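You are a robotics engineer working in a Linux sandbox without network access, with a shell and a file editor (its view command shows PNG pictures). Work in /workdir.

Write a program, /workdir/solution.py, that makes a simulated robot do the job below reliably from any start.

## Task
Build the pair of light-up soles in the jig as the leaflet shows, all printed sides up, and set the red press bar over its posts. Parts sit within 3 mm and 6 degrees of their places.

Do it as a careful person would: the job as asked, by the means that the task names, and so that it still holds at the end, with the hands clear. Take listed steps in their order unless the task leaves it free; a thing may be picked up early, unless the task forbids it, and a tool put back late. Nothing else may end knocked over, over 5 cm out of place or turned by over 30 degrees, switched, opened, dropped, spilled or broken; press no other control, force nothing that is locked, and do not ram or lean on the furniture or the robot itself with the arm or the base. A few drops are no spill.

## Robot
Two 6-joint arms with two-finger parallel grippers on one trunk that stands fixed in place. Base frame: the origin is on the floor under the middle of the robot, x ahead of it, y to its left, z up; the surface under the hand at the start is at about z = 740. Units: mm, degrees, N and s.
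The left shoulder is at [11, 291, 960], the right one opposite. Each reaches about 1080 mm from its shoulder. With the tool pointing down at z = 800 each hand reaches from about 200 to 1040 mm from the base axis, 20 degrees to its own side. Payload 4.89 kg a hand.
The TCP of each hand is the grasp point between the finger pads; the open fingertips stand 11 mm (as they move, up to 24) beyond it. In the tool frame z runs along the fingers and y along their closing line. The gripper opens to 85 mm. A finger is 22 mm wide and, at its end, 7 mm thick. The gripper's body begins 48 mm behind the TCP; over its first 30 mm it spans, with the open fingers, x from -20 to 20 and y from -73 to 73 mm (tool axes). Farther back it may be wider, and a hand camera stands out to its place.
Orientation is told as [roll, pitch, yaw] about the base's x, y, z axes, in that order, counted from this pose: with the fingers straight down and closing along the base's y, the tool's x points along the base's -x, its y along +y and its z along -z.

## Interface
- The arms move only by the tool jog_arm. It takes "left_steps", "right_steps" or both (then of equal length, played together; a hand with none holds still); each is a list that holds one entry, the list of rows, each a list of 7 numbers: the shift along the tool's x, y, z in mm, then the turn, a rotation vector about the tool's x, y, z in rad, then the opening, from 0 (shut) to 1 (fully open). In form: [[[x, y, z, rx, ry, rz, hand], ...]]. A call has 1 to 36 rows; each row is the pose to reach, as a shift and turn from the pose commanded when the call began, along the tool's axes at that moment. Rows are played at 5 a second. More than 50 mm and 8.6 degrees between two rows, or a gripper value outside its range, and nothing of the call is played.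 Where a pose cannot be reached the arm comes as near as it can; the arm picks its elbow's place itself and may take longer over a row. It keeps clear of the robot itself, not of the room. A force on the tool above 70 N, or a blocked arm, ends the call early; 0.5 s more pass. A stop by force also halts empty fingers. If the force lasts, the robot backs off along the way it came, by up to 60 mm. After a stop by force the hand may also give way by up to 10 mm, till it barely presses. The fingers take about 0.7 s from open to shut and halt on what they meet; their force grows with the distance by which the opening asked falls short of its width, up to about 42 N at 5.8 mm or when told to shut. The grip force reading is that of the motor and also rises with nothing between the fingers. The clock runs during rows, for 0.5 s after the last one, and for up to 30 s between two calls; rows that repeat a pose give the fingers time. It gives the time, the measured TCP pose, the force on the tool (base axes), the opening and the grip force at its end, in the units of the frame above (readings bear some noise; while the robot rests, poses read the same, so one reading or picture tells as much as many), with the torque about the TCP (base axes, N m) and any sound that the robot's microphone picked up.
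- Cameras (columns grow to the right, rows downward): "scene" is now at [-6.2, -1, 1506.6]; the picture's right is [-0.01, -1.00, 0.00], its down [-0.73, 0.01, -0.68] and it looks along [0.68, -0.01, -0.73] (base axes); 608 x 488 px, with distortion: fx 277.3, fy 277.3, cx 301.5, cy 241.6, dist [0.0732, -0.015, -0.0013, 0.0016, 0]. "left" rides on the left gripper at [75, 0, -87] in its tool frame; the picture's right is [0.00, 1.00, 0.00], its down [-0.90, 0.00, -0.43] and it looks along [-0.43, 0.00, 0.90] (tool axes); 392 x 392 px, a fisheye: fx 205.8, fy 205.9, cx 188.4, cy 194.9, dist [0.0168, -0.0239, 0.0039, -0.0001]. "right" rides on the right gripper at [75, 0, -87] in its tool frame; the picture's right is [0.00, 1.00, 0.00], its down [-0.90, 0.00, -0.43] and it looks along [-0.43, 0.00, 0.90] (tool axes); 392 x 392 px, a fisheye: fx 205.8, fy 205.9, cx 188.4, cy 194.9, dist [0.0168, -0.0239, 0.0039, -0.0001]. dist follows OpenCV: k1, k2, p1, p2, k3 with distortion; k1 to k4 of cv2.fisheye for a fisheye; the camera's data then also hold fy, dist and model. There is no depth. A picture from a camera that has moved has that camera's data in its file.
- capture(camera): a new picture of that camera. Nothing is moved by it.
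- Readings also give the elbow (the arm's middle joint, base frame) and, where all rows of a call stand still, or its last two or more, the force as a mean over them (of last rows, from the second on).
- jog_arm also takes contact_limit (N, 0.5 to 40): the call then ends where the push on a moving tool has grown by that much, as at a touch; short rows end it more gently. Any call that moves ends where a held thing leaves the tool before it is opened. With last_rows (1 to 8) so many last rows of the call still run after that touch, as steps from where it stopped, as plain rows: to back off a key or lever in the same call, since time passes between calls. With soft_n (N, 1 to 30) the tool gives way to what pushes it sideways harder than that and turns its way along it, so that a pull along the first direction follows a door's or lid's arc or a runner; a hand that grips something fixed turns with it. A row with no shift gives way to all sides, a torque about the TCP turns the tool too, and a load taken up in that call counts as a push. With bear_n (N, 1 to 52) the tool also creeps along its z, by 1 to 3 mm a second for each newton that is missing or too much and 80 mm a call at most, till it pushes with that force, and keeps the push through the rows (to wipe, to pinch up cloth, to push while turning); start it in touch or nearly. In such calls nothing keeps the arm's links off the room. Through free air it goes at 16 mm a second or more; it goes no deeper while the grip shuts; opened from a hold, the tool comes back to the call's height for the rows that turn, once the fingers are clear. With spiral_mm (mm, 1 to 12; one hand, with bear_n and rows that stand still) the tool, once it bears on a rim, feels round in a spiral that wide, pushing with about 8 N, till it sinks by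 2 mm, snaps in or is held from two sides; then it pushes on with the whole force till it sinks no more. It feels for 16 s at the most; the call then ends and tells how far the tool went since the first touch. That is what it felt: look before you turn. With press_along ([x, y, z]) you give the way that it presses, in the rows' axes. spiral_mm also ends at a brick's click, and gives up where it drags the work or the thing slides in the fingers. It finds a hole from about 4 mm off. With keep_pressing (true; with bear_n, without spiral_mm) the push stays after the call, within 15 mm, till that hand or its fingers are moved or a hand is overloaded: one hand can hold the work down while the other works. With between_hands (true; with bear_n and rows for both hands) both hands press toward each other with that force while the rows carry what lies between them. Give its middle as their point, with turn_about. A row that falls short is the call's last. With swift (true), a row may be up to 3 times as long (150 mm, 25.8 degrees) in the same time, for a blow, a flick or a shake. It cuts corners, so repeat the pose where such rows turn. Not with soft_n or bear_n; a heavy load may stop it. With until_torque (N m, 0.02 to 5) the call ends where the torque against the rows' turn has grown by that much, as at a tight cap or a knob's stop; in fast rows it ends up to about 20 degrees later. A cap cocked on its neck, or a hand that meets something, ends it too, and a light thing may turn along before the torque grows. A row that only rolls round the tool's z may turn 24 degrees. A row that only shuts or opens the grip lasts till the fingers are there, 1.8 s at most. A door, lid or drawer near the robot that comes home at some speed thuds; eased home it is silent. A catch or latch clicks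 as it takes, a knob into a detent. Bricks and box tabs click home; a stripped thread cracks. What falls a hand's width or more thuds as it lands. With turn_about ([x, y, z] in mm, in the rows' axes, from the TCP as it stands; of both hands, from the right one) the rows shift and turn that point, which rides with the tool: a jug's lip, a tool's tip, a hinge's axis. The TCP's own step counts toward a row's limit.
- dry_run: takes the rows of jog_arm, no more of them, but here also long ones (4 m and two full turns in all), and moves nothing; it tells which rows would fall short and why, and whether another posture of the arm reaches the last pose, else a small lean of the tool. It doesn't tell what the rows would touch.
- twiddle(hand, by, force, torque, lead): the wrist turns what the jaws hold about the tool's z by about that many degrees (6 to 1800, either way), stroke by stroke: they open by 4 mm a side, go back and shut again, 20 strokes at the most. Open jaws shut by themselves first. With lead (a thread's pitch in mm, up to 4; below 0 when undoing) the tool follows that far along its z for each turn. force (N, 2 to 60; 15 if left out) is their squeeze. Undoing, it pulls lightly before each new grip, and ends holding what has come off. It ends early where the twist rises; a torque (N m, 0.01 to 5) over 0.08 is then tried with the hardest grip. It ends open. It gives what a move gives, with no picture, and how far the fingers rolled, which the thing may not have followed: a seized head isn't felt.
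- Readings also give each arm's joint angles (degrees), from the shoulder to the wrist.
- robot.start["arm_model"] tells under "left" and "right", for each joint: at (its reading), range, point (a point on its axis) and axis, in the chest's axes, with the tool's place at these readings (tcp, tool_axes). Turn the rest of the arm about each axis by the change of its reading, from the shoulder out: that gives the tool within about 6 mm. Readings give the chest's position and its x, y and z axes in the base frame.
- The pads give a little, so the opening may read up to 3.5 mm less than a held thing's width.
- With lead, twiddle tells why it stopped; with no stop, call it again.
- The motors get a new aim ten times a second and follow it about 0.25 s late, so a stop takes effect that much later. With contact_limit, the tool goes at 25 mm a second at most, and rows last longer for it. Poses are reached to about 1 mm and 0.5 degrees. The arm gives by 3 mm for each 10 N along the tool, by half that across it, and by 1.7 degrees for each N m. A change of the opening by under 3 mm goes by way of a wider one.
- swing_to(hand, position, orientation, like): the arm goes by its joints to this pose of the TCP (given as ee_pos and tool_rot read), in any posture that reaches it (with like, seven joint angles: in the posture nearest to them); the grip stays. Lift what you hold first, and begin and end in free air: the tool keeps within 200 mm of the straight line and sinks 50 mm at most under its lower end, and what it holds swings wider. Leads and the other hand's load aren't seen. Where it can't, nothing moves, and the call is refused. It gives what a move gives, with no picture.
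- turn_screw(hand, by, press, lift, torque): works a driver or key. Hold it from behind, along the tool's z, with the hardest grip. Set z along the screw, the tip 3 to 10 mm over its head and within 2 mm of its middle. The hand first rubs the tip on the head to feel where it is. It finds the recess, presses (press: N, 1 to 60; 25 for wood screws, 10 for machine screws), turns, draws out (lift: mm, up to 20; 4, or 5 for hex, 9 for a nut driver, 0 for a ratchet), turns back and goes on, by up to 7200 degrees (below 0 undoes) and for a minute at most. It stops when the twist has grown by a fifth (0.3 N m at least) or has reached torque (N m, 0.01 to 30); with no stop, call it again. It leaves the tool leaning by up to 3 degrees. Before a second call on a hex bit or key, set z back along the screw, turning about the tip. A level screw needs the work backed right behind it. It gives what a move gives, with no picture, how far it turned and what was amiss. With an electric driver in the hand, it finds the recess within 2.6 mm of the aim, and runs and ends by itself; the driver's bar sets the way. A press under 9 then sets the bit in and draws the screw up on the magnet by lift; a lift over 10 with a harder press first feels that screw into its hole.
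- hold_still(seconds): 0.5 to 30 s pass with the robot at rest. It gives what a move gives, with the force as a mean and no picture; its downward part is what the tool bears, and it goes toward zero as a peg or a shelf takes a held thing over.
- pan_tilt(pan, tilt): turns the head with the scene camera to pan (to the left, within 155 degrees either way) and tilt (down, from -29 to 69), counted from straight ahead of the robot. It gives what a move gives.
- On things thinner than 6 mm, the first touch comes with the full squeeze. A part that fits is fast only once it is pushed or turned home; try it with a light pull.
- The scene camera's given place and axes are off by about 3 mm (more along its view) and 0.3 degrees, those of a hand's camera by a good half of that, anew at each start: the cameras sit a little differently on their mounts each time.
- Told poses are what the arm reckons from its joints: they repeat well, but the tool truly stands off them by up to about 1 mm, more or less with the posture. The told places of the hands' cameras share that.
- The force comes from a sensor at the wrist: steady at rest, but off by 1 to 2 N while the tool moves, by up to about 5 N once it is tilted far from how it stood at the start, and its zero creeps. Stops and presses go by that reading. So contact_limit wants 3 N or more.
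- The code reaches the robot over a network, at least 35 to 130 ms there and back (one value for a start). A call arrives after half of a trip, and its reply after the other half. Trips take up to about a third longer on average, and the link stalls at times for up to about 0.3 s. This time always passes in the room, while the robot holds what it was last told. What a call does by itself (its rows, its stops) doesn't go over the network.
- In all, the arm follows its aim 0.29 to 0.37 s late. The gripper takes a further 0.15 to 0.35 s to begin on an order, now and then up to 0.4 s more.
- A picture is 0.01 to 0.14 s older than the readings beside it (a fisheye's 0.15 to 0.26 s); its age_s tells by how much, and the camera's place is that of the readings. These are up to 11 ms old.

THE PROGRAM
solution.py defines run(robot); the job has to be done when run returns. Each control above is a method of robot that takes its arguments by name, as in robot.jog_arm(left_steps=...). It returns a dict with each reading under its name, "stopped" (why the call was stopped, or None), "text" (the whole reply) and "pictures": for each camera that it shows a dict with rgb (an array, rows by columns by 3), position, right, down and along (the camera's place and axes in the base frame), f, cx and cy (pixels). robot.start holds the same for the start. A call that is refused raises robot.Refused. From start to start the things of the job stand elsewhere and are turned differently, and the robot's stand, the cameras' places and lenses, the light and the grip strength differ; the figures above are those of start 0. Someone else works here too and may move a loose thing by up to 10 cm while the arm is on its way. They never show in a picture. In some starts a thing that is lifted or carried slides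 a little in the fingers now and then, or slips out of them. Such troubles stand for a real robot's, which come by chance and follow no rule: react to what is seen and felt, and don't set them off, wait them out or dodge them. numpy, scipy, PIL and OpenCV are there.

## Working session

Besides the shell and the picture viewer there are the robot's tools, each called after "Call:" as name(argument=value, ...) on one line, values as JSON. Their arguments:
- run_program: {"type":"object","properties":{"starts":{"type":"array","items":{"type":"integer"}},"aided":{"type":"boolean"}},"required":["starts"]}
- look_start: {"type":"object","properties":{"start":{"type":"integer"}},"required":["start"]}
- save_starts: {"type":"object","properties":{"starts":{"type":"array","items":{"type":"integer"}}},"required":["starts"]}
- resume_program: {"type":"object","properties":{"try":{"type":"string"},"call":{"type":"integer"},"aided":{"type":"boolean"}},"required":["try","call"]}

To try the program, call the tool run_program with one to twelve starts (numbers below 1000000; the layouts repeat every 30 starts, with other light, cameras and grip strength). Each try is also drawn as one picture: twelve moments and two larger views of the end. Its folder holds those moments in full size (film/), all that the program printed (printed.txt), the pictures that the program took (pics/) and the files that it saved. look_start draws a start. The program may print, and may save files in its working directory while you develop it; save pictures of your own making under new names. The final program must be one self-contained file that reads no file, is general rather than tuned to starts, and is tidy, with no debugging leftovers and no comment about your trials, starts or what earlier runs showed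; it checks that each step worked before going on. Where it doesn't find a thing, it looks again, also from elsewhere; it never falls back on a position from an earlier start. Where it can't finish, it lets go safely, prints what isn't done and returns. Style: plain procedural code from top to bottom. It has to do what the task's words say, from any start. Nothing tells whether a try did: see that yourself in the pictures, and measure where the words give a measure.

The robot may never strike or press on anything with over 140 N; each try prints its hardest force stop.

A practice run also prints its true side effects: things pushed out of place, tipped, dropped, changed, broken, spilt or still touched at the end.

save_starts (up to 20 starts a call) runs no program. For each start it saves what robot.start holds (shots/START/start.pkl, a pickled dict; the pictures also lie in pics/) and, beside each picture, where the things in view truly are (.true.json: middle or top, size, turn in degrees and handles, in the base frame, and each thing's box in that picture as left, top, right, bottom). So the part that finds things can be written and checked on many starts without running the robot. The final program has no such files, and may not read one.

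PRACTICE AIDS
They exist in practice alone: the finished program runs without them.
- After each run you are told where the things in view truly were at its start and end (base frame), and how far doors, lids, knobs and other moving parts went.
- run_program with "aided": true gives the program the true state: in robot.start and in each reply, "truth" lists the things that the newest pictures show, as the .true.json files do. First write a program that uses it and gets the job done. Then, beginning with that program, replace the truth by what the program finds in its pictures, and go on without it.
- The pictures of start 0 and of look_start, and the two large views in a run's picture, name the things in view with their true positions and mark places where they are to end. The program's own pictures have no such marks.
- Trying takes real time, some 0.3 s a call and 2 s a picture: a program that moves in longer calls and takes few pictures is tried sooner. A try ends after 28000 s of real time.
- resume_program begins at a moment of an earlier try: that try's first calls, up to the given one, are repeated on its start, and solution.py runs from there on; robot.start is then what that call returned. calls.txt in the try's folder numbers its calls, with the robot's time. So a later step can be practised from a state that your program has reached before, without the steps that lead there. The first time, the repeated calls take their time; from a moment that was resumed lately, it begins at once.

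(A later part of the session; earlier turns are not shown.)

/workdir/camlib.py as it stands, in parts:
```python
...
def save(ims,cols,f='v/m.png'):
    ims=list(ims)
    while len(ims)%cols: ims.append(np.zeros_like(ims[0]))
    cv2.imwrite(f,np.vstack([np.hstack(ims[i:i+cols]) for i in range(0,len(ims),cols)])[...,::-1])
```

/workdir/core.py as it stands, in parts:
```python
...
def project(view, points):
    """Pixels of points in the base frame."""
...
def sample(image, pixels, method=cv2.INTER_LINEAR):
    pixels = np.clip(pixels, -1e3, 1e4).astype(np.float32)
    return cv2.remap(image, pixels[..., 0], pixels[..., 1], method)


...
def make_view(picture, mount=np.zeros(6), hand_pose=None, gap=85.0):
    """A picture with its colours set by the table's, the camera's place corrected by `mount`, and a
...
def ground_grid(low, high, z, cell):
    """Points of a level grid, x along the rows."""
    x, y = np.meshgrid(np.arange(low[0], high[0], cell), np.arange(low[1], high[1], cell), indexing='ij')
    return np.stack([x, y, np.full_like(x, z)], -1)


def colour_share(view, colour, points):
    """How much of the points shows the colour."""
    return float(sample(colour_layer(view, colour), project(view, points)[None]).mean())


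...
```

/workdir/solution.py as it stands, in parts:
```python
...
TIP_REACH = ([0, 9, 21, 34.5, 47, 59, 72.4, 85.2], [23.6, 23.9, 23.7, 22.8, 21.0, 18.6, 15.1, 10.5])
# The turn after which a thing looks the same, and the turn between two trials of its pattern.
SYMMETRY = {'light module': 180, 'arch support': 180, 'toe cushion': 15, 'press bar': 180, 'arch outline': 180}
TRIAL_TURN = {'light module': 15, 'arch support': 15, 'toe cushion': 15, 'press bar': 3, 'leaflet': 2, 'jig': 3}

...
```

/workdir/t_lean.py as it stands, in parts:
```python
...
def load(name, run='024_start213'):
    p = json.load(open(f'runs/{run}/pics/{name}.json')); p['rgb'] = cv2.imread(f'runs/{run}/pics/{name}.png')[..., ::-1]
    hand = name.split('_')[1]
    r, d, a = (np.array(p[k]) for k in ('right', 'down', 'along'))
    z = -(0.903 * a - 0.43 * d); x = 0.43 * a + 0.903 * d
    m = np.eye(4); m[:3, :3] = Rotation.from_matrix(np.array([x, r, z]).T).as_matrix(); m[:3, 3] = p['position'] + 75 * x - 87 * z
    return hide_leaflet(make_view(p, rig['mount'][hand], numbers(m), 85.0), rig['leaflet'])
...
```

```bash
cd /workdir && sed -n 1330,1644p solution.py
```

```text
def set_down(rig, hand, kind, side, pose, held, width, roll=0.0):
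    """Put the held part down on a free place of the table, from where it is taken anew. With the hand
    rolled, a part that stood on its edge falls flat there. Gives the place, or None if the part
    slipped out on the way."""
    place = free_place(rig, hand, kind, side, pose, held, abs(rig['aim'][hand][4]) > 5, roll)
    if place is None:
        place = pose
    goal = hand_for(place, held)
    travel(rig, hand, lifted(goal, goal[2] + (45 if roll else 30)), LOAD.get(kind, 0))
    if roll and is_holding(rig, hand, width):
        move(rig, hand, rig['aim'][hand] + [0, 0, 0, 0, 0, roll])
    if not is_holding(rig, hand, width):
        return None
    touch_down(rig, hand, TABLE + 10, force=3.0, step=3.0)
    if roll:
        move(rig, hand, rig['aim'][hand] + [0, 0, 3, 0, 0, 0])
    set_opening(rig, hand, width + (7 if roll else 16))
    here = rig['aim'][hand]
    move(rig, hand, np.r_[carry(here, [0, 0, 60 if roll else 15]), here[3:]], step=4.0)
    if roll:
        move(rig, hand, np.r_[here[:2], TRAVEL, here[3], 0, 0])
    rig['set_down'].append((*place[:2], LOAD.get(kind, 20) + 15))
    return place


def nudge(rig, kind, pose):
    """Push a part that is hemmed in a little way into the open, a long one at an end, with the back of a
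    finger that passes low beside it or just over the jig or an outsole's rim. Gives the part's new place,
    or None."""
    ground, ways = ground_under(rig, pose), []
    stations, push = ((0,), 12.0) if kind in INSERTS else ((-55, 48), 25.0)
    levels = [level for level in (ground + 2, HEIGHT['jig'] + 1, RIM_TOP + 0.8)
              if ground < level < pose[2] - TABLE + HEIGHT[kind] - 1]
    for hand in SIDES:
        walls = obstacles(rig, hand)
        walls = walls[walls[:, 2] > TABLE + ground + 2]
        for along, yaw, level in itertools.product(stations, range(0, 360, 10), levels):
            spot = carry(pose, [along, 0, 0])
            line = unwound(rig, hand, np.r_[spot[:2], rig['jig'][hand][2] + level + tip_reach(2), yaw, 0, 0])
            x, y, _ = carry(relative(line, pose), at_height(footprint(kind)[0], 0)).T
            behind = y[np.abs(x) < 11].min() - 8.5
            start, end, place = (np.r_[carry(line, [0, y, 0]), line[3:]] for y in (behind - 7, behind + push, push))
            before, after = (np.linalg.norm(walls[:, :2] - at[:2], axis=1).min() for at in (spot, place))
            if after > before and feasible(rig, hand, start, hand_balls(2)) \
                    and min(clearance(walls, start, 2), clearance(walls, end, 2)) > 1:
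                cost = level / 3 - after + 15 * failures_at(rig, start) + np.abs(posture(rig, hand, start)).sum() / 100
                ways.append((cost, hand, start, end, np.r_[pose[:2] + place[:2] - spot[:2], TABLE, pose[3:]]))
    if not ways:
        return None
    _, hand, start, end, place = min(ways, key=lambda way: way[0])
    rig['failed_grasps'].append(start)
    park(rig, other(hand))
    travel(rig, hand, lifted(start, start[2] + 28), opening=2, rest=2)
    if touch_down(rig, hand, start[2], force=3.0) or tcp(rig, hand)[2] < start[2] + 0.7:
        move(rig, hand, end, step=3.0, contact_limit=4.0)
        move(rig, hand, (start + rig['aim'][hand]) / 2)
    rise(rig, hand)
    return place


def salvage(rig, kind, pose, breadth, slant):
    """Take a part that leans by `slant` or lies in no known way, feeling for the ground, and lay it on the
    table. One that is on its edge is tipped there, an insert held by its ends. Gives its new place, or None."""
    on_edge = breadth < min(GRIPS[kind][0][1], 21)
    if kind in SOLES:
        grounds = pose[2] + 1.5, max(pose[2], TABLE + RIM_TOP) + 1.5
    else:
        grounds = TABLE + is_over_jig(rig, pose) * (1.5 + (HEIGHT['jig'] if kind in INSERTS else RIM_TOP)),
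    holds = ((0, False), (0, True)) if kind in INSERTS else ((0, False), (35, False), (-35, False))
    ways = []
    for hand, turn, (along, by_ends), ground in itertools.product(SIDES, (0, 180), holds, grounds):
        span = 2 * INSERTS[kind][0] if by_ends else breadth
        opening = min(span + 13, FULL_OPENING)
        low = unwound(rig, hand, within(lifted(pose, ground), [along, 0, tip_reach(opening), turn + 90 * by_ends]))
        if feasible(rig, hand, low, hand_balls(opening)) and clearance(obstacles(rig, hand), low, opening) > 1:
            cost = np.abs(posture(rig, hand, low)).sum() + 10 * abs(along) + 500 * (by_ends != on_edge) + 40 * ground
            ways.append((cost + 200 * failures_at(rig, low), hand, low, by_ends, span, opening))
    if not ways or tries_at(rig, pose) == MOST_TRIES - 1:
        return nudge(rig, kind, pose)
    _, hand, low, by_ends, span, opening = min(ways, key=lambda way: way[0])
    survey(rig)
    travel(rig, hand, lifted(low, TRAVEL + 15 * (kind in SOLES)), opening=opening)
    move(rig, hand, lifted(low, low[2] + (65 if kind in SOLES else 45)), step=15.0)
    touch_down(rig, hand, low[2] - 1, force=3.0)
    move(rig, hand, rig['aim'][hand] + [0, 0, 3.5 + tip_reach(span) - tip_reach(opening), 0, 0, 0])
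    move(rig, hand, opening=0.0, rest=7)
    width = gap(rig, hand)
    if not 2 < width < span + 3:
        rig['failed_grasps'].append(low)
        set_opening(rig, hand, opening)
        rise(rig, hand)
        return None
    move(rig, hand, rig['aim'][hand] + [0, 0, 15, 0, 0, 0], step=5.0)
    if kind in SOLES:  # a sole that leant mostly swings onto its edge in the fingers, and hangs low
        move(rig, hand, lifted(rig['aim'][hand], TRAVEL + 30), step=15.0, rest=2)
        width = gap(rig, hand)
        on_edge = width < HEIGHT[kind] + 5
        if width < 2:
            set_opening(rig, hand, opening)
            return None
    along, _, _, turn, _, _ = relative(low, pose)
    held = relative(within([-along, 0, 15, 0, TIPPING * (on_edge and by_ends)], [0, 0, tip_reach(width)]), np.zeros(6))
    roll = np.copysign(TIPPING, slant * (abs(turn) - 90)) if on_edge and kind not in INSERTS else 0.0
    return set_down(rig, hand, kind, open_sides(rig, kind)[0], np.r_[pose[:2], TABLE, low[3:]], held, width, roll)


def turn_over(rig, giver, kind, held, width):
    """Pass a part that is upside down to the other hand, the two facing each other in the air.
    Gives that hand, the part's pose in it and its width there; or the same of the first hand if the
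    other one didn't get hold of it."""
    taker = other(giver)
    along = relative(held, np.zeros(6))[0]
    along, new_width = max(GRIPS[kind], key=lambda grip: abs(grip[0] - along))
    heading, turn, tilt = -45.0 * SIDES[giver], 0.0, (90.0, 0.0)
    if kind == 'light module':
        new_width, turn, tilt = 2 * INSERTS[kind][0], 90.0 * SIDES[giver], (0.0, 90.0 * SIDES[giver])
    offer = np.array([*HAND_OVER * [1, SIDES[giver], 1], heading, -90, 0])
    part = frame(*offer) @ frame(*held)
    pads = PAD_HEIGHT if kind == 'press bar' else 0.0
    depth = pads + min(HEIGHT[kind] + 1, 9)
    take = np.r_[(part @ [along, 0, depth - tip_reach(new_width), 1])[:3], heading + turn, *tilt]
    outward = np.r_[frame(0, 0, 0, heading)[:3, 0], 0, 0, 0]
    near, away = take + 60 * outward, np.r_[(take + 170 * outward)[:4], 0, 0]
    passed = (travel(rig, giver, np.r_[offer[:4], 0, 0], LOAD.get(kind, 0)) and move(rig, giver, offer)
              and travel(rig, taker, away, opening=new_width + 14) and move(rig, taker, near, rest=2)
              and move(rig, taker, take, step=5.0, contact_limit=6.0))
    if passed:
        move(rig, taker, opening=new_width - SQUEEZE, rest=6)
        passed = is_holding(rig, taker, new_width)
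    if passed:
        set_opening(rig, giver, width + 12)
    else:
        set_opening(rig, taker, new_width + 14)
    if np.linalg.norm((rig['aim'][taker] - take)[:3]) < 169:
        move(rig, taker, near, step=10.0)
        move(rig, taker, away)
    move(rig, giver, np.r_[rig['aim'][giver][:3], heading, 0, 0])
    if not passed:
        park(rig, taker)
        return giver, held, width
    park(rig, giver)
    upright = part @ frame(0, 0, HEIGHT[kind] + pads, 0, 0, 180)
    return taker, numbers(np.linalg.inv(frame(*take)) @ upright), new_width


# ---------------------------------------------------------------- the job


def choose_side(rig, kind, pose):
    """The open seat that suits a part at this pose best, with an eye on the next part of its kind."""
    sides = open_sides(rig, kind)

    def cost(side, at):
        plan = plan_grasp(rig, kind, side, at)
        return plan['cost'] if plan else 100.0

    if len(sides) == 1:
        return sides[0]
    others = spots(rig, kind)[:1]
    return min(sides, key=lambda side: 100 * rig['balked'].count(side) + cost(side, pose) + sum(
        cost(rest, spot) for spot in others for rest in sides if rest != side))


def from_above(kind, pose):
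    """The place of a sole that leans, at the height of its lower edge, its breadth from above and its slant."""
    sine, cosine = abs(np.sin(np.radians(pose[5]))), np.cos(np.radians(pose[5]))
    (_, waist), (_, ball), _ = GRIPS[kind]
    place = np.r_[carry(pose, [0, 0, HEIGHT[kind] / 2])[:2], max(TABLE, pose[2] - sine * waist / 2), pose[3], 0, 0]
    return dict(pose=place, breadth=ball * cosine + HEIGHT[kind] * sine, slant=pose[5])


def inspect(rig, kind, rough):
    """Measure a loose part near a rough pose from above, with the hand that is to take it. Of a part
    that leans, lies in no known way or defies the grasps, it gives just the place and the breadth; of a
    sole that is hemmed in, just the place."""
    side = 'left' if kind == 'tread' else choose_side(rig, kind, rough)
    plan = plan_grasp(rig, kind, side, rough, overturned=kind == 'tread')
    hand = plan['hand'] if plan else nearer_hand(rough)
    height = TRAVEL + (50 if kind == 'press bar' else 0)
    for _ in range(4):
        view = look_down_on(rig, hand, rough, height)
        found = identify(rig, view, kind, rough)
        may_stand = rig['astray'] and kind not in (*THIN, 'tread')
        blotch = find_blotch(rig, view, kind, rough) if may_stand and not found else None
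        if blotch and np.linalg.norm(blotch['pose'][:2] - rough[:2]) >= 12:
            rough = blotch['pose']
            continue
        if blotch:
            return blotch
        if not found:  # glare may hide it from straight above
            view = look_down_on(rig, hand, rough[:2] + [-45, 45 * SIDES[hand]], height)
            found = identify(rig, view, kind, rough)
        if not found:
            return None
        side, pose = found
        if kind in SOLES and abs(pose[5]) > 20:
            return from_above(kind, pose)
        overturned = is_overturned(view, kind, pose)
        if kind not in SOLES:
            side = choose_side(rig, kind, pose)
        if (kind, side) in rig['done'] and not overturned:
            return None
        room = room_map(view, kind, side, pose) if pose[2] < TABLE + 5 else None
        plan = plan_grasp(rig, kind, side, pose, room, overturned)
        if (plan and plan['hand'] != hand) or np.linalg.norm(pose[:2] - rough[:2]) > 30:
            hand, rough = plan['hand'] if plan else hand, pose
        elif kind not in SOLES and (not plan or tries_at(rig, pose) >= 2):
            return find_blotch(rig, view, kind, pose) or dict(pose=pose, breadth=GRIPS[kind][0][1])
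        elif not plan:
            return dict(pose=pose)
        else:
            return dict(plan, kind=kind, side=side, pose=pose, view=view, overturned=overturned)
    return None


def search(rig, kind):
    """A loose part of this kind and the way to take it, or None if there is none to be found."""
    for guise, rough in places_to_look(rig, kind):
        find = inspect(rig, guise, rough)
        if find is not None and tries_at(rig, find['pose']) < MOST_TRIES:
            return find
    return None


def settle(rig, hand, kind, side, *views):
    """Note a part as done if it lies in its seat. If it doesn't, it may lie anywhere on the jig."""
    seated = is_seated(rig, hand, kind, side, *views)
    if seated:
        rig['done'].append((kind, side))
    else:
        rig['astray'] = True
    return seated


def build_in(rig, kind, find):
    """Bring a part into its seat, or to where it is better to take; the hand ends empty. Gives the
    place at which to look for it if it isn't in its seat yet."""
    if 'breadth' in find:
        return salvage(rig, kind, find['pose'], find['breadth'], find.get('slant', 0.0))
    if 'hand' not in find:
        return nudge(rig, kind, find['pose'])
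    hand, side, pose, width = (find[key] for key in ('hand', 'side', 'pose', 'width'))
    held = grasp(rig, find)
    if held is None:
        return pose
    balked = False
    if find['direct'] and find['overturned']:
        hand, held, width = turn_over(rig, hand, find['kind'], held, width)
        side = other(side) if kind in SOLES else side
    elif find['direct'] and insert(rig, kind, side, hand, held, width):
        let_go(rig, hand, width)
        if settle(rig, hand, kind, side, *([] if kind in THIN or kind in INSERTS else [look(rig, hand)])):
            return None
        rig['balked'].append(side)
        return seat(rig, hand, kind, side)
    elif find['direct'] and is_holding(rig, hand, width):
        rig['balked'].append(side)
        balked = True
    place = set_down(rig, hand, kind, side, pose, held, width) if is_holding(rig, hand, width) else None
    if place is None:
        let_go(rig, hand, width + 4)
    # A part that has slipped out may have fallen into its seat, and a seat that balks may be filled.
    if (place is None or balked) and side in open_sides(rig, kind) and settle(rig, hand, kind, side):
        return place
    return rig['jig'][hand] if place is None else place


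def do_step(rig, kind):
    """Bring every part of one kind into its seat. True if they are all there."""
    rig.update(tried=[], failed_grasps=[], balked=[], astray=False)
    for _ in range(20):
        find = search(rig, kind) if open_sides(rig, kind) else None
        if find is None:
            break
        rig['tried'].append(find['pose'])
        place = build_in(rig, kind, find)
        if place is not None:
            spots(rig, kind).insert(0, place)
    return all(settle(rig, nearer_hand(rig['jig']['left']), kind, side) for side in open_sides(rig, kind))


def take_bearings(rig):
    """Find the jig and measure it with both hands. That also shows how far the head camera is off."""
    rough = find_fixtures(rig)
    if rough is None or not all(any(calibrate(rig, hand, rough) for _ in range(3)) for hand in SIDES):
        return False
    rig['head_shift'] = rig['jig']['left'][:2] - rough[:2]
    rig['overview']['camera'][:2, 3] += rig['head_shift']
    if rig['leaflet'] is not None:
        rig['leaflet'][:2] += rig['head_shift']
    return True


def run(robot):
    """Do the leaflet's steps in their order; a step that fails ends the work."""
    start = robot.start
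    rig = dict(robot=robot, reading=start, aim={}, opening={hand: FULL_OPENING for hand in SIDES}, adrift=set(),
               shoulders={hand: np.add(start['chest position'], start['arm_model'][hand]['point'][0])
                          for hand in SIDES},
               mount={hand: np.zeros(6) for hand in SIDES}, head_shift=np.zeros(2), jig={}, leaflet=None,
               outsoles={}, done=[])
    for hand in SIDES:
        rig['aim'][hand] = tcp(rig, hand)
    if take_bearings(rig):
        for kind in STEPS:
            if not do_step(rig, kind):
                break
    else:
        print('The jig was not found.')
    for hand in SIDES:
        park(rig, hand)
    missing = [kind if kind == 'press bar' else f'{side} {kind}' for kind in STEPS for side in open_sides(rig, kind)]
    print('Not done: ' + ', '.join(missing) if missing else 'Both soles are built and the press bar is on.')
```

```bash
cd /workdir && cat build.sh; tail -c 200 src/d_find.py | cat -A | tail -3; head -3 src/e_work.py
```

```text
#!/bin/bash
# build.sh dev|final [mode]
cd /workdir
cat src/a_shapes.py src/b_sight.py src/c_arms.py src/d_find.py src/e_work.py > core.py
if [ "$1" = dev ]; then (cat core.py; echo "EXTRA_LOG = (); MODE = '$2'"; cat src/z_dev.py) > solution.py; else cp core.py solution.py; fi
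python3 -c "import ast,sys; ast.parse(open('/workdir/solution.py').read())" && echo built
ilt_in(rig, kind, pose):$
            blotches.append(dict(pose=pose, breadth=min(size) + 1.0))$
    return min(blotches, key=lambda blotch: np.linalg.norm(blotch['pose'][:2] - near[:2]), default=None)$
# ---------------------------------------------------------------- grasping

# Where the fingers may take a part, the best first: how far along it, and its width there.
```

```bash
cd /workdir && printf '\n\n' >> src/d_find.py && sed -i 's/# The turn after which a thing looks the same, and the turn between two trials of its pattern./# The turn after which a thing looks the same, and the steps in which its pattern is turned./; s/TRIAL_TURN/PATTERN_TURN/g' src/*.py && ./build.sh final && cp solution.py final_v2.py && md5sum solution.py && grep -n -B3 "^# -----" solution.py | head -60; awk 'length>120' solution.py; grep -n "PATTERN_TURN" solution.py
```

```text
built
2c347ed688e1925552155135c9eb1620  solution.py
16-from scipy.ndimage import gaussian_filter1d, minimum_filter1d
17-from scipy.spatial.transform import Rotation
18-
19:# ---------------------------------------------------------------- the things
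--
211-    return [(COLOUR[kind], 1.0, body, []), (COLOUR[kind], -1.0, *ring)]
212-
213-
214:# ---------------------------------------------------------------- pictures
--
473-    return values, float(np.mean(hit * np.exp(-0.5 * (misses(values, traces) / 0.45) ** 2)))
474-
475-
476:# ---------------------------------------------------------------- arms
--
671-    return look(rig, hand)
672-
673-
674:# ---------------------------------------------------------------- finding things
--
954-    return min(blotches, key=lambda blotch: np.linalg.norm(blotch['pose'][:2] - near[:2]), default=None)
955-
956-
957:# ---------------------------------------------------------------- grasping
--
1173-    return slid if slid_quality > quality + 0.15 else sat
1174-
1175-
1176:# ---------------------------------------------------------------- seating
--
1476-    return taker, numbers(np.linalg.inv(frame(*take)) @ upright), new_width
1477-
1478-
1479:# ---------------------------------------------------------------- the job
221:PATTERN_TURN = {'light module': 15, 'arch support': 15, 'toe cushion': 15, 'press bar': 3, 'leaflet': 2, 'jig': 3}
399:    step = PATTERN_TURN.get(kind, 6)
```

Call:
run_program(starts=[220,221,222,223,224,225,226,227,228,229], aided=false)

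```text
start 220: the program ran to its end; ended at 592 s after 335 calls; force stops 0; side effects: none; picture: runs/038_start220/film.png
truly, at the start (base frame, mm): left outsole middle [628.0, -24.0, 749.0], turned -102.0 degrees; light module middle [803.0, 448.0, 746.0], turned 150.0 degrees; arch support middle [758.0, 61.0, 746.0], turned -136.0 degrees; toe cushion middle [808.0, -52.0, 746.0], turned -35.0 degrees; left midsole middle [563.0, 492.0, 759.0], turned -96.0 degrees; left insole middle [606.0, -247.0, 758.0], turned -96.0 degrees; right outsole middle [671.0, 345.0, 749.0], turned -98.0 degrees; light module middle [748.0, 259.0, 746.0], turned 82.0 degrees; arch support middle [818.0, -236.0, 746.0], turned 66.0 degrees; toe cushion middle [779.0, -185.0, 746.0], turned -16.0 degrees; right midsole middle [613.0, -154.0, 759.0], turned -93.0 degrees; right insole middle [570.0, 584.0, 758.0], turned -93.0 degrees; press bar middle [464.0, -382.0, 752.0], turned -27.0 degrees; wooden rest middle [606.0, -200.0, 748.0], turned -94.0 degrees; leaflet middle [962.0, 177.0, 873.0], turned -90.0 degrees
truly, at the end (base frame, mm): left outsole middle [616.0, 203.0, 757.0], turned -90.0 degrees; left insole middle [615.0, 203.0, 766.0], turned -90.0 degrees; right outsole middle [616.0, 97.0, 757.0], turned -90.0 degrees; right insole middle [615.0, 98.0, 766.0], turned -90.0 degrees; press bar middle [570.0, 150.0, 780.0], turned 90.0 degrees; wooden rest middle [563.0, 538.0, 748.0], turned -94.0 degrees
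Both soles are built and the press bar is on.

start 221: the program ran to its end; ended at 648 s after 358 calls; force stops 0; side effects: none; picture: runs/038_start221/film.png
truly, at the start (base frame, mm): left outsole middle [619.0, -68.0, 749.0], turned -104.0 degrees; light module middle [879.0, 570.0, 746.0], turned -93.0 degrees; arch support middle [917.0, -286.0, 746.0], turned 10.0 degrees; toe cushion middle [791.0, 37.0, 746.0], turned -126.0 degrees; left midsole middle [580.0, 498.0, 759.0], turned -81.0 degrees; left insole middle [579.0, -290.0, 758.0], turned -82.0 degrees; right outsole middle [639.0, 344.0, 749.0], turned -85.0 degrees; light module middle [794.0, 142.0, 746.0], turned 99.0 degrees; arch support middle [778.0, -30.0, 746.0], turned 156.0 degrees; toe cushion middle [737.0, -455.0, 746.0], turned 24.0 degrees; right midsole middle [564.0, -198.0, 759.0], turned -79.0 degrees; right insole middle [563.0, 589.0, 758.0], turned -78.0 degrees; press bar middle [773.0, -372.0, 752.0], turned 1.0 degrees; wooden rest middle [568.0, -244.0, 748.0], turned -81.0 degrees
truly, at the end (base frame, mm): left outsole middle [665.0, 203.0, 757.0], turned -90.0 degrees; left insole middle [664.0, 203.0, 766.0], turned -90.0 degrees; right outsole middle [666.0, 97.0, 757.0], turned -90.0 degrees; right insole middle [665.0, 97.0, 766.0], turned -89.0 degrees; press bar middle [621.0, 150.0, 780.0], turned 90.0 degrees; wooden rest middle [569.0, 542.0, 748.0], turned -79.0 degrees; wooden rest middle [568.0, -244.0, 748.0], turned -81.0 degrees
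Both soles are built and the press bar is on.

start 222: the program ran to its end; ended at 721 s after 404 calls; force stops 0; side effects: none; picture: runs/038_start222/film.png
truly, at the start (base frame, mm): left outsole middle [675.0, 67.0, 749.0], turned -109.0 degrees; light module middle [605.0, 691.0, 746.0], turned -86.0 degrees; arch support middle [929.0, 87.0, 746.0], turned -123.0 degrees; toe cushion middle [872.0, -74.0, 746.0], turned -56.0 degrees; left midsole middle [742.0, 559.0, 759.0], turned -96.0 degrees; left insole middle [738.0, -165.0, 758.0], turned -96.0 degrees; right outsole middle [711.0, 428.0, 749.0], turned -99.0 degrees; light module middle [850.0, 295.0, 746.0], turned 136.0 degrees; arch support middle [917.0, 267.0, 746.0], turned 86.0 degrees; toe cushion middle [1000.0, 9.0, 746.0], turned 80.0 degrees; right midsole middle [745.0, -72.0, 759.0], turned -93.0 degrees; right insole middle [748.0, 651.0, 758.0], turned -93.0 degrees; press bar middle [709.0, -263.0, 752.0], turned 170.0 degrees; wooden rest middle [738.0, -118.0, 748.0], turned -94.0 degrees; wooden rest middle [742.0, 605.0, 748.0], turned -94.0 degrees
truly, at the end (base frame, mm): left outsole middle [715.0, 302.0, 757.0], turned -90.0 degrees; left insole middle [715.0, 302.0, 766.0], turned -90.0 degrees; right outsole middle [716.0, 197.0, 757.0], turned -90.0 degrees; right insole middle [715.0, 197.0, 766.0], turned -90.0 degrees; press bar middle [670.0, 250.0, 780.0], turned -90.0 degrees; wooden rest middle [742.0, 605.0, 748.0], turned -94.0 degrees
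Both soles are built and the press bar is on.

start 223: the program ran to its end; ended at 622 s after 351 calls; force stops 0; side effects: none; picture: runs/038_start223/film.png
truly, at the start (base frame, mm): left outsole middle [689.0, -21.0, 749.0], turned 111.0 degrees; light module middle [784.0, 555.0, 746.0], turned 134.0 degrees; arch support middle [842.0, -204.0, 746.0], turned 111.0 degrees; toe cushion middle [760.0, -404.0, 746.0], turned 76.0 degrees; left midsole middle [582.0, 459.0, 759.0], turned -93.0 degrees; left insole middle [591.0, -250.0, 758.0], turned -90.0 degrees; right outsole middle [521.0, 335.0, 749.0], turned -102.0 degrees; light module middle [695.0, 303.0, 746.0], turned -100.0 degrees; arch support middle [844.0, -81.0, 746.0], turned -54.0 degrees; toe cushion middle [727.0, -204.0, 746.0], turned 91.0 degrees; right midsole middle [588.0, -157.0, 759.0], turned -87.0 degrees; right insole middle [584.0, 552.0, 758.0], turned -90.0 degrees; press bar middle [576.0, -335.0, 752.0], turned -3.0 degrees; wooden rest middle [587.0, -203.0, 748.0], turned -88.0 degrees; leaflet middle [940.0, 250.0, 873.0], turned -83.0 degrees; wooden rest middle [580.0, 505.0, 748.0], turned -91.0 degrees
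truly, at the end (base frame, mm): left outsole middle [615.0, 203.0, 757.0], turned -90.0 degrees; left insole middle [615.0, 203.0, 766.0], turned -90.0 degrees; right outsole middle [616.0, 97.0, 757.0], turned -90.0 degrees; right insole middle [615.0, 97.0, 766.0], turned -90.0 degrees; press bar middle [571.0, 149.0, 780.0], turned 90.0 degrees; wooden rest middle [580.0, 505.0, 748.0], turned -91.0 degrees
Both soles are built and the press bar is on.

start 224: the program ran to its end; ended at 556 s after 330 calls; force stops 0; side effects: none; picture: runs/038_start224/film.png
truly, at the start (base frame, mm): left outsole middle [587.0, -66.0, 749.0], turned -95.0 degrees; light module middle [670.0, 282.0, 746.0], turned -134.0 degrees; arch support middle [816.0, 77.0, 746.0], turned -122.0 degrees; toe cushion middle [763.0, -152.0, 746.0], turned -61.0 degrees; left midsole middle [791.0, 317.0, 759.0], turned -90.0 degrees; left insole middle [614.0, -286.0, 758.0], turned -107.0 degrees; right outsole middle [577.0, 593.0, 749.0], turned 115.0 degrees; light module middle [853.0, 10.0, 746.0], turned 35.0 degrees; arch support middle [865.0, -189.0, 746.0], turned 64.0 degrees; toe cushion middle [837.0, -305.0, 746.0], turned -136.0 degrees; right midsole middle [639.0, -197.0, 759.0], turned -104.0 degrees; right insole middle [790.0, 410.0, 758.0], turned -87.0 degrees; press bar middle [772.0, -422.0, 752.0], turned 157.0 degrees; wooden rest middle [624.0, -241.0, 748.0], turned -105.0 degrees
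truly, at the end (base frame, mm): left outsole middle [666.0, 152.0, 757.0], turned -90.0 degrees; left insole middle [665.0, 152.0, 766.0], turned -90.0 degrees; right outsole middle [666.0, 47.0, 757.0], turned -90.0 degrees; right insole middle [665.0, 47.0, 766.0], turned -89.0 degrees; press bar middle [620.0, 100.0, 780.0], turned -90.0 degrees
Both soles are built and the press bar is on.

start 225: the program ran to its end; ended at 779 s after 418 calls; force stops 0; side effects: none; picture: runs/038_start225/film.png
truly, at the start (base frame, mm): left outsole middle [695.0, -86.0, 749.0], turned -103.0 degrees; light module middle [823.0, 397.0, 746.0], turned -94.0 degrees; arch support middle [867.0, -109.0, 746.0], turned 146.0 degrees; toe cushion middle [972.0, -253.0, 746.0], turned -25.0 degrees; left midsole middle [692.0, 432.0, 759.0], turned -66.0 degrees; left insole middle [725.0, -308.0, 758.0], turned -61.0 degrees; right outsole middle [661.0, 284.0, 749.0], turned -84.0 degrees; light module middle [788.0, 241.0, 746.0], turned 91.0 degrees; arch support middle [897.0, 57.0, 746.0], turned -5.0 degrees; toe cushion middle [988.0, -376.0, 746.0], turned 64.0 degrees; right midsole middle [678.0, -228.0, 759.0], turned -58.0 degrees; right insole middle [652.0, 516.0, 758.0], turned -63.0 degrees; press bar middle [715.0, -468.0, 752.0], turned -23.0 degrees; wooden rest middle [699.0, -269.0, 748.0], turned -59.0 degrees
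truly, at the end (base frame, mm): left outsole middle [766.0, 152.0, 757.0], turned -90.0 degrees; left insole middle [765.0, 153.0, 766.0], turned -90.0 degrees; right outsole middle [766.0, 47.0, 757.0], turned -90.0 degrees; right insole middle [765.0, 48.0, 766.0], turned -90.0 degrees; press bar middle [720.0, 99.0, 780.0], turned 90.0 degrees; wooden rest middle [669.0, 472.0, 748.0], turned -65.0 degrees
Both soles are built and the press bar is on.

start 226: the program ran to its end; ended at 646 s after 352 calls; force stops 0; side effects: none; picture: runs/038_start226/film.png
truly, at the start (base frame, mm): left outsole middle [579.0, 33.0, 749.0], turned -96.0 degrees; light module middle [792.0, 272.0, 746.0], turned -75.0 degrees; arch support middle [790.0, -81.0, 746.0], turned 110.0 degrees; toe cushion middle [787.0, 132.0, 746.0], turned -146.0 degrees; left midsole middle [567.0, 507.0, 759.0], turned -116.0 degrees; left insole middle [532.0, -183.0, 758.0], turned -110.0 degrees; right outsole middle [813.0, 490.0, 749.0], turned 1.0 degrees; light module middle [857.0, 347.0, 746.0], turned -140.0 degrees; arch support middle [707.0, -210.0, 746.0], turned -130.0 degrees; toe cushion middle [989.0, -101.0, 746.0], turned -1.0 degrees; right midsole middle [561.0, -95.0, 759.0], turned -107.0 degrees; right insole middle [605.0, 592.0, 758.0], turned -113.0 degrees; press bar middle [579.0, -358.0, 752.0], turned -28.0 degrees; wooden rest middle [544.0, -138.0, 748.0], turned -108.0 degrees; wooden rest middle [584.0, 551.0, 748.0], turned -114.0 degrees
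truly, at the end (base frame, mm): left outsole middle [666.0, 253.0, 757.0], turned -90.0 degrees; left insole middle [665.0, 253.0, 766.0], turned -90.0 degrees; right outsole middle [665.0, 147.0, 757.0], turned -90.0 degrees; right insole middle [665.0, 148.0, 766.0], turned -90.0 degrees; press bar middle [620.0, 199.0, 780.0], turned 90.0 degrees; wooden rest middle [584.0, 551.0, 748.0], turned -114.0 degrees
Both soles are built and the press bar is on.

start 227: the program ran to its end; ended at 741 s after 402 calls; force stops 0; side effects: none; picture: runs/038_start227/film.png
truly, at the start (base frame, mm): left outsole middle [476.0, 6.0, 749.0], turned 63.0 degrees; light module middle [443.0, 345.0, 746.0], turned -154.0 degrees; arch support middle [740.0, 111.0, 746.0], turned 176.0 degrees; toe cushion middle [682.0, -104.0, 746.0], turned 129.0 degrees; left midsole middle [507.0, 516.0, 759.0], turned -123.0 degrees; left insole middle [537.0, -231.0, 758.0], turned -78.0 degrees; right outsole middle [707.0, 376.0, 749.0], turned -93.0 degrees; light module middle [899.0, 526.0, 746.0], turned -96.0 degrees; arch support middle [785.0, 167.0, 746.0], turned 149.0 degrees; toe cushion middle [929.0, -48.0, 746.0], turned -84.0 degrees; right midsole middle [515.0, -141.0, 759.0], turned -75.0 degrees; right insole middle [556.0, 596.0, 758.0], turned -120.0 degrees; press bar middle [772.0, -297.0, 752.0], turned 2.0 degrees; wooden rest middle [523.0, -186.0, 748.0], turned -76.0 degrees; wooden rest middle [529.0, 558.0, 748.0], turned -121.0 degrees
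truly, at the end (base frame, mm): left outsole middle [616.0, 253.0, 757.0], turned -90.0 degrees; left insole middle [616.0, 252.0, 766.0], turned -90.0 degrees; right outsole middle [616.0, 147.0, 757.0], turned -90.0 degrees; right insole middle [616.0, 148.0, 766.0], turned -90.0 degrees; press bar middle [570.0, 200.0, 780.0], turned 90.0 degrees; wooden rest middle [529.0, 558.0, 748.0], turned -121.0 degrees; green last middle [620.0, -870.0, 773.0], turned -102.0 degrees
Both soles are built and the press bar is on.

start 228: the program ran to its end; ended at 604 s after 349 calls; force stops 0; side effects: none; picture: runs/038_start228/film.png
truly, at the start (base frame, mm): left outsole middle [552.0, -110.0, 749.0], turned -89.0 degrees; light module middle [764.0, 205.0, 746.0], turned -104.0 degrees; arch support middle [748.0, -69.0, 746.0], turned -177.0 degrees; toe cushion middle [745.0, -157.0, 746.0], turned 21.0 degrees; left midsole middle [608.0, 274.0, 759.0], turned -88.0 degrees; left insole middle [566.0, -297.0, 758.0], turned -92.0 degrees; right outsole middle [757.0, 68.0, 749.0], turned -173.0 degrees; light module middle [750.0, 266.0, 746.0], turned -81.0 degrees; arch support middle [620.0, -450.0, 746.0], turned -129.0 degrees; toe cushion middle [869.0, -217.0, 746.0], turned 136.0 degrees; right midsole middle [567.0, -204.0, 759.0], turned -89.0 degrees; right insole middle [602.0, 367.0, 758.0], turned -85.0 degrees; press bar middle [710.0, -381.0, 752.0], turned -3.0 degrees; wooden rest middle [563.0, -251.0, 748.0], turned -91.0 degrees; wooden rest middle [602.0, 320.0, 748.0], turned -86.0 degrees
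truly, at the end (base frame, mm): left outsole middle [616.0, 153.0, 757.0], turned -90.0 degrees; left insole middle [615.0, 152.0, 766.0], turned -90.0 degrees; right outsole middle [615.0, 47.0, 757.0], turned -90.0 degrees; right insole middle [615.0, 48.0, 766.0], turned -90.0 degrees; press bar middle [570.0, 99.0, 780.0], turned 90.0 degrees; wooden rest middle [602.0, 320.0, 748.0], turned -86.0 degrees; wooden rest middle [563.0, -250.0, 748.0], turned -91.0 degrees
Both soles are built and the press bar is on.

start 229: the program ran to its end; ended at 643 s after 366 calls; force stops 0; side effects: none; picture: runs/038_start229/film.png
truly, at the start (base frame, mm): left outsole middle [595.0, -35.0, 749.0], turned 73.0 degrees; light module middle [739.0, 180.0, 746.0], turned 132.0 degrees; arch support middle [718.0, -306.0, 746.0], turned -101.0 degrees; toe cushion middle [819.0, 219.0, 746.0], turned 100.0 degrees; left midsole middle [635.0, 509.0, 759.0], turned -120.0 degrees; left insole middle [579.0, -252.0, 758.0], turned -96.0 degrees; right outsole middle [681.0, 366.0, 749.0], turned -78.0 degrees; light module middle [739.0, 268.0, 746.0], turned 40.0 degrees; arch support middle [792.0, -6.0, 746.0], turned -86.0 degrees; toe cushion middle [707.0, -145.0, 746.0], turned 144.0 degrees; right midsole middle [586.0, -159.0, 759.0], turned -93.0 degrees; right insole middle [680.0, 591.0, 758.0], turned -117.0 degrees; press bar middle [644.0, -396.0, 752.0], turned 3.0 degrees; wooden rest middle [580.0, -205.0, 748.0], turned -94.0 degrees; wooden rest middle [655.0, 551.0, 748.0], turned -119.0 degrees; leaflet middle [959.0, 157.0, 873.0], turned -92.0 degrees
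truly, at the end (base frame, mm): left outsole middle [616.0, 202.0, 757.0], turned -90.0 degrees; left insole middle [615.0, 203.0, 766.0], turned -90.0 degrees; right outsole middle [616.0, 97.0, 757.0], turned -90.0 degrees; right insole middle [615.0, 97.0, 766.0], turned -90.0 degrees; press bar middle [569.0, 150.0, 780.0], turned 90.0 degrees; wooden rest middle [655.0, 551.0, 748.0], turned -119.0 degrees
Both soles are built and the press bar is on.
```

```bash
cd /workdir; cat judge.py | head -60; python3 judge.py 038; for s in 220 221 222 223 224 225 226 227 228 229; do echo -n "$s hold_still: "; grep -c hold_still runs/038_start$s/calls.txt; done; ls runs/038_start225 runs/038_start225/film; head -20 runs/038_start225/calls.txt
```

```text
"""judge.py RUN : last known truth of the parts over the jig (aided logs); prints what is off"""
import re, glob, sys, ast, numpy as np
P = {'light module': (-53.7, 758), 'arch support': (-10.9, 758), 'toe cushion': (39.9, 758), 'outsole': (0, 757), 'midsole': (0, 760), 'insole': (0, 766)}
for d in sorted(glob.glob(f'runs/{sys.argv[1]}_*'), key=lambda p: int(p.split('start')[1])):
    l = [l for l in open(d + '/log.txt') if l.startswith('LATEST')]
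    T = ast.literal_eval(l[0][7:]) or {}
    soles = {s: v[0] for (n, s), v in T.items() if 'outsole' in n}; out = []; worst = np.zeros(4); n = 0
    for (name, s), (c, yaw, tilt) in T.items():
        k = next((k for k in P if k in name), None)
        if k is None or s not in soles: continue
        period = {'light module': 180, 'arch support': 180, 'toe cushion': 1e-3}.get(k, 360)
        e = np.array([np.linalg.norm(np.array(c[:2]) - soles[s][:2] - [P[k][0], 0]), abs(c[2] - P[k][1]), abs((yaw + period / 2) % period - period / 2), min(tilt, 180 - tilt) if k in ('arch support', 'toe cushion') else tilt])
        n += 1; worst = np.maximum(worst, e)
        if (e > (2.6, 1.5, 4, 3)).any(): out.append((name, c, yaw, tilt))
    print(d[5:], n, 'parts; worst', worst.round(1), out)
220 hold_still: 1
221 hold_still: 2
222 hold_still: 2
223 hold_still: 1
224 hold_still: 1
225 hold_still: 1
226 hold_still: 1
227 hold_still: 3
228 hold_still: 1
229 hold_still: 2
runs/038_start225:
calls.txt
film
film.png
pics
printed.txt
solution.py

runs/038_start225/film:
00_0s.png
01_19s.png
02_56s.png
03_82s.png
04_124s.png
05_159s.png
06_226s.png
07_282s.png
08_431s.png
09_538s.png
10_701s.png
11_779s.png
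1 3.1 s jog_arm
2 5.3 s jog_arm
3 6.4 s pan_tilt
4 7.5 s hold_still
5 7.6 s capture
6 12.6 s jog_arm
7 12.7 s capture
8 17.7 s jog_arm
9 19.2 s jog_arm
10 19.3 s capture
11 23.0 s jog_arm
12 23.1 s capture
13 25.3 s jog_arm
14 27.6 s jog_arm
15 28.7 s jog_arm
16 29.7 s swing_to
17 34.3 s jog_arm
18 35.2 s swing_to
19 40.0 s jog_arm
20 40.1 s captureTraceback (most recent call last):
  File "/workdir/judge.py", line 5, in <module>
    l = [l for l in open(d + '/log.txt') if l.startswith('LATEST')]
                    ~~~~^^^^^^^^^^^^^^^^
FileNotFoundError: [Errno 2] No such file or directory: 'runs/038_start220/log.txt'
```

View /workdir/runs/038_start225/film.png

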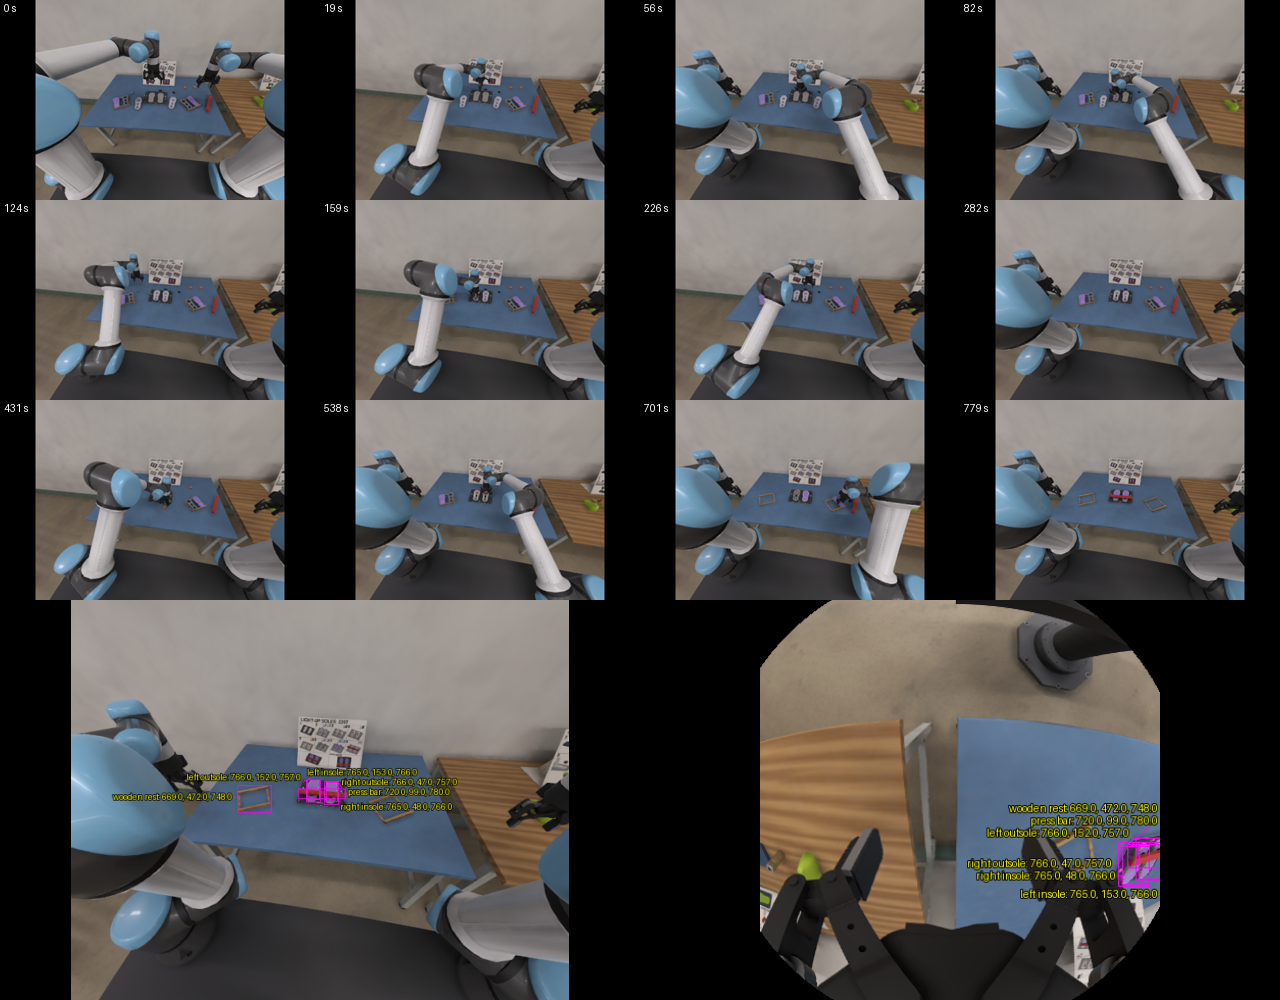

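```bash
cd /workdir && ls runs/038_start225/pics | head -8; ls runs/038_start225/pics | wc -l; cat runs/038_start225/pics/$(ls runs/038_start225/pics | grep json | sed -n 5p) | head -c 600
cat > hidden.py <<'E'
"""hidden.py RUN jigx,jigy ... : top-down views of the jig before the insoles and at the end"""
import sys, glob, json, numpy as np, cv2
from PIL import Image
import core
run = sys.argv[1]
dirs = sorted(glob.glob(f'runs/{run}_*'), key=lambda p: int(p.split('start')[1]))
tiles = []
for d, a in zip(dirs, sys.argv[2:]):
    jx, jy = map(float, a.split(','))
    before = last = None
    for j in sorted(glob.glob(d + '/pics/*.json')):
        if 'true' in j or 'scene' in j: continue
        m = json.load(open(j)); p = m['position']
        if abs(p[0] - jx) > 60 or abs(p[1] - jy) > 75 or p[2] < 925: continue
        m['rgb'] = np.array(Image.open(j.replace('.json', '.png')).convert('RGB'))
        m.setdefault('fy', m['f']); m.setdefault('model', 'fisheye')
        v = core.make_view(m)
        g = core.ground_grid((jx - 100, jy - 130), (jx + 100, jy + 130), 764, 0.7)
        px = core.project(v, g)
        top = np.clip(core.sample(v['image'], px, cv2.INTER_CUBIC), 0, 255).astype(np.uint8)[::-1, ::-1]
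        o = [core.colour_share(v, 'orange', np.array([[jx + 40 + dx, jy + s * 52, 764] for dx in (-5, 0, 5)], float)) for s in (1, -1)]
        if min(o) > 0.4: before = top
        last = top
    t = np.hstack([before if before is not None else last * 0, last]).copy()
    cv2.putText(t, d.split('start')[1], (4, 16), 0, 0.55, (255, 255, 0), 2)
    tiles.append(t)
if len(tiles) % 2: tiles.append(tiles[0] * 0)
Image.fromarray(np.vstack([np.hstack(tiles[i:i + 2]) for i in range(0, len(tiles), 2)])).save('v/hidden.png')
E
python3 hidden.py 038 616,150 665,150 715,250 615,150 666,100 766,100 665,200 616,200 615,100 616,150
```

```text
000_left.json
000_left.png
000_right.json
000_right.png
000_scene.json
000_scene.png
006_scene.json
006_scene.png
156
{"position": [765.4, 174.2, 957.4], "right": [0.9947, 0.1032, 0.0007], "down": [0.0926, -0.8957, 0.4351], "along": [0.0455, -0.4327, -0.9004], "f": 205.8, "cx": 188.4, "cy": 194.9, "fy": 205.9, "dist": [0.0168, -0.0239, 0.0039, -0.0001], "model": "fisheye", "age_s": 0.211}
```

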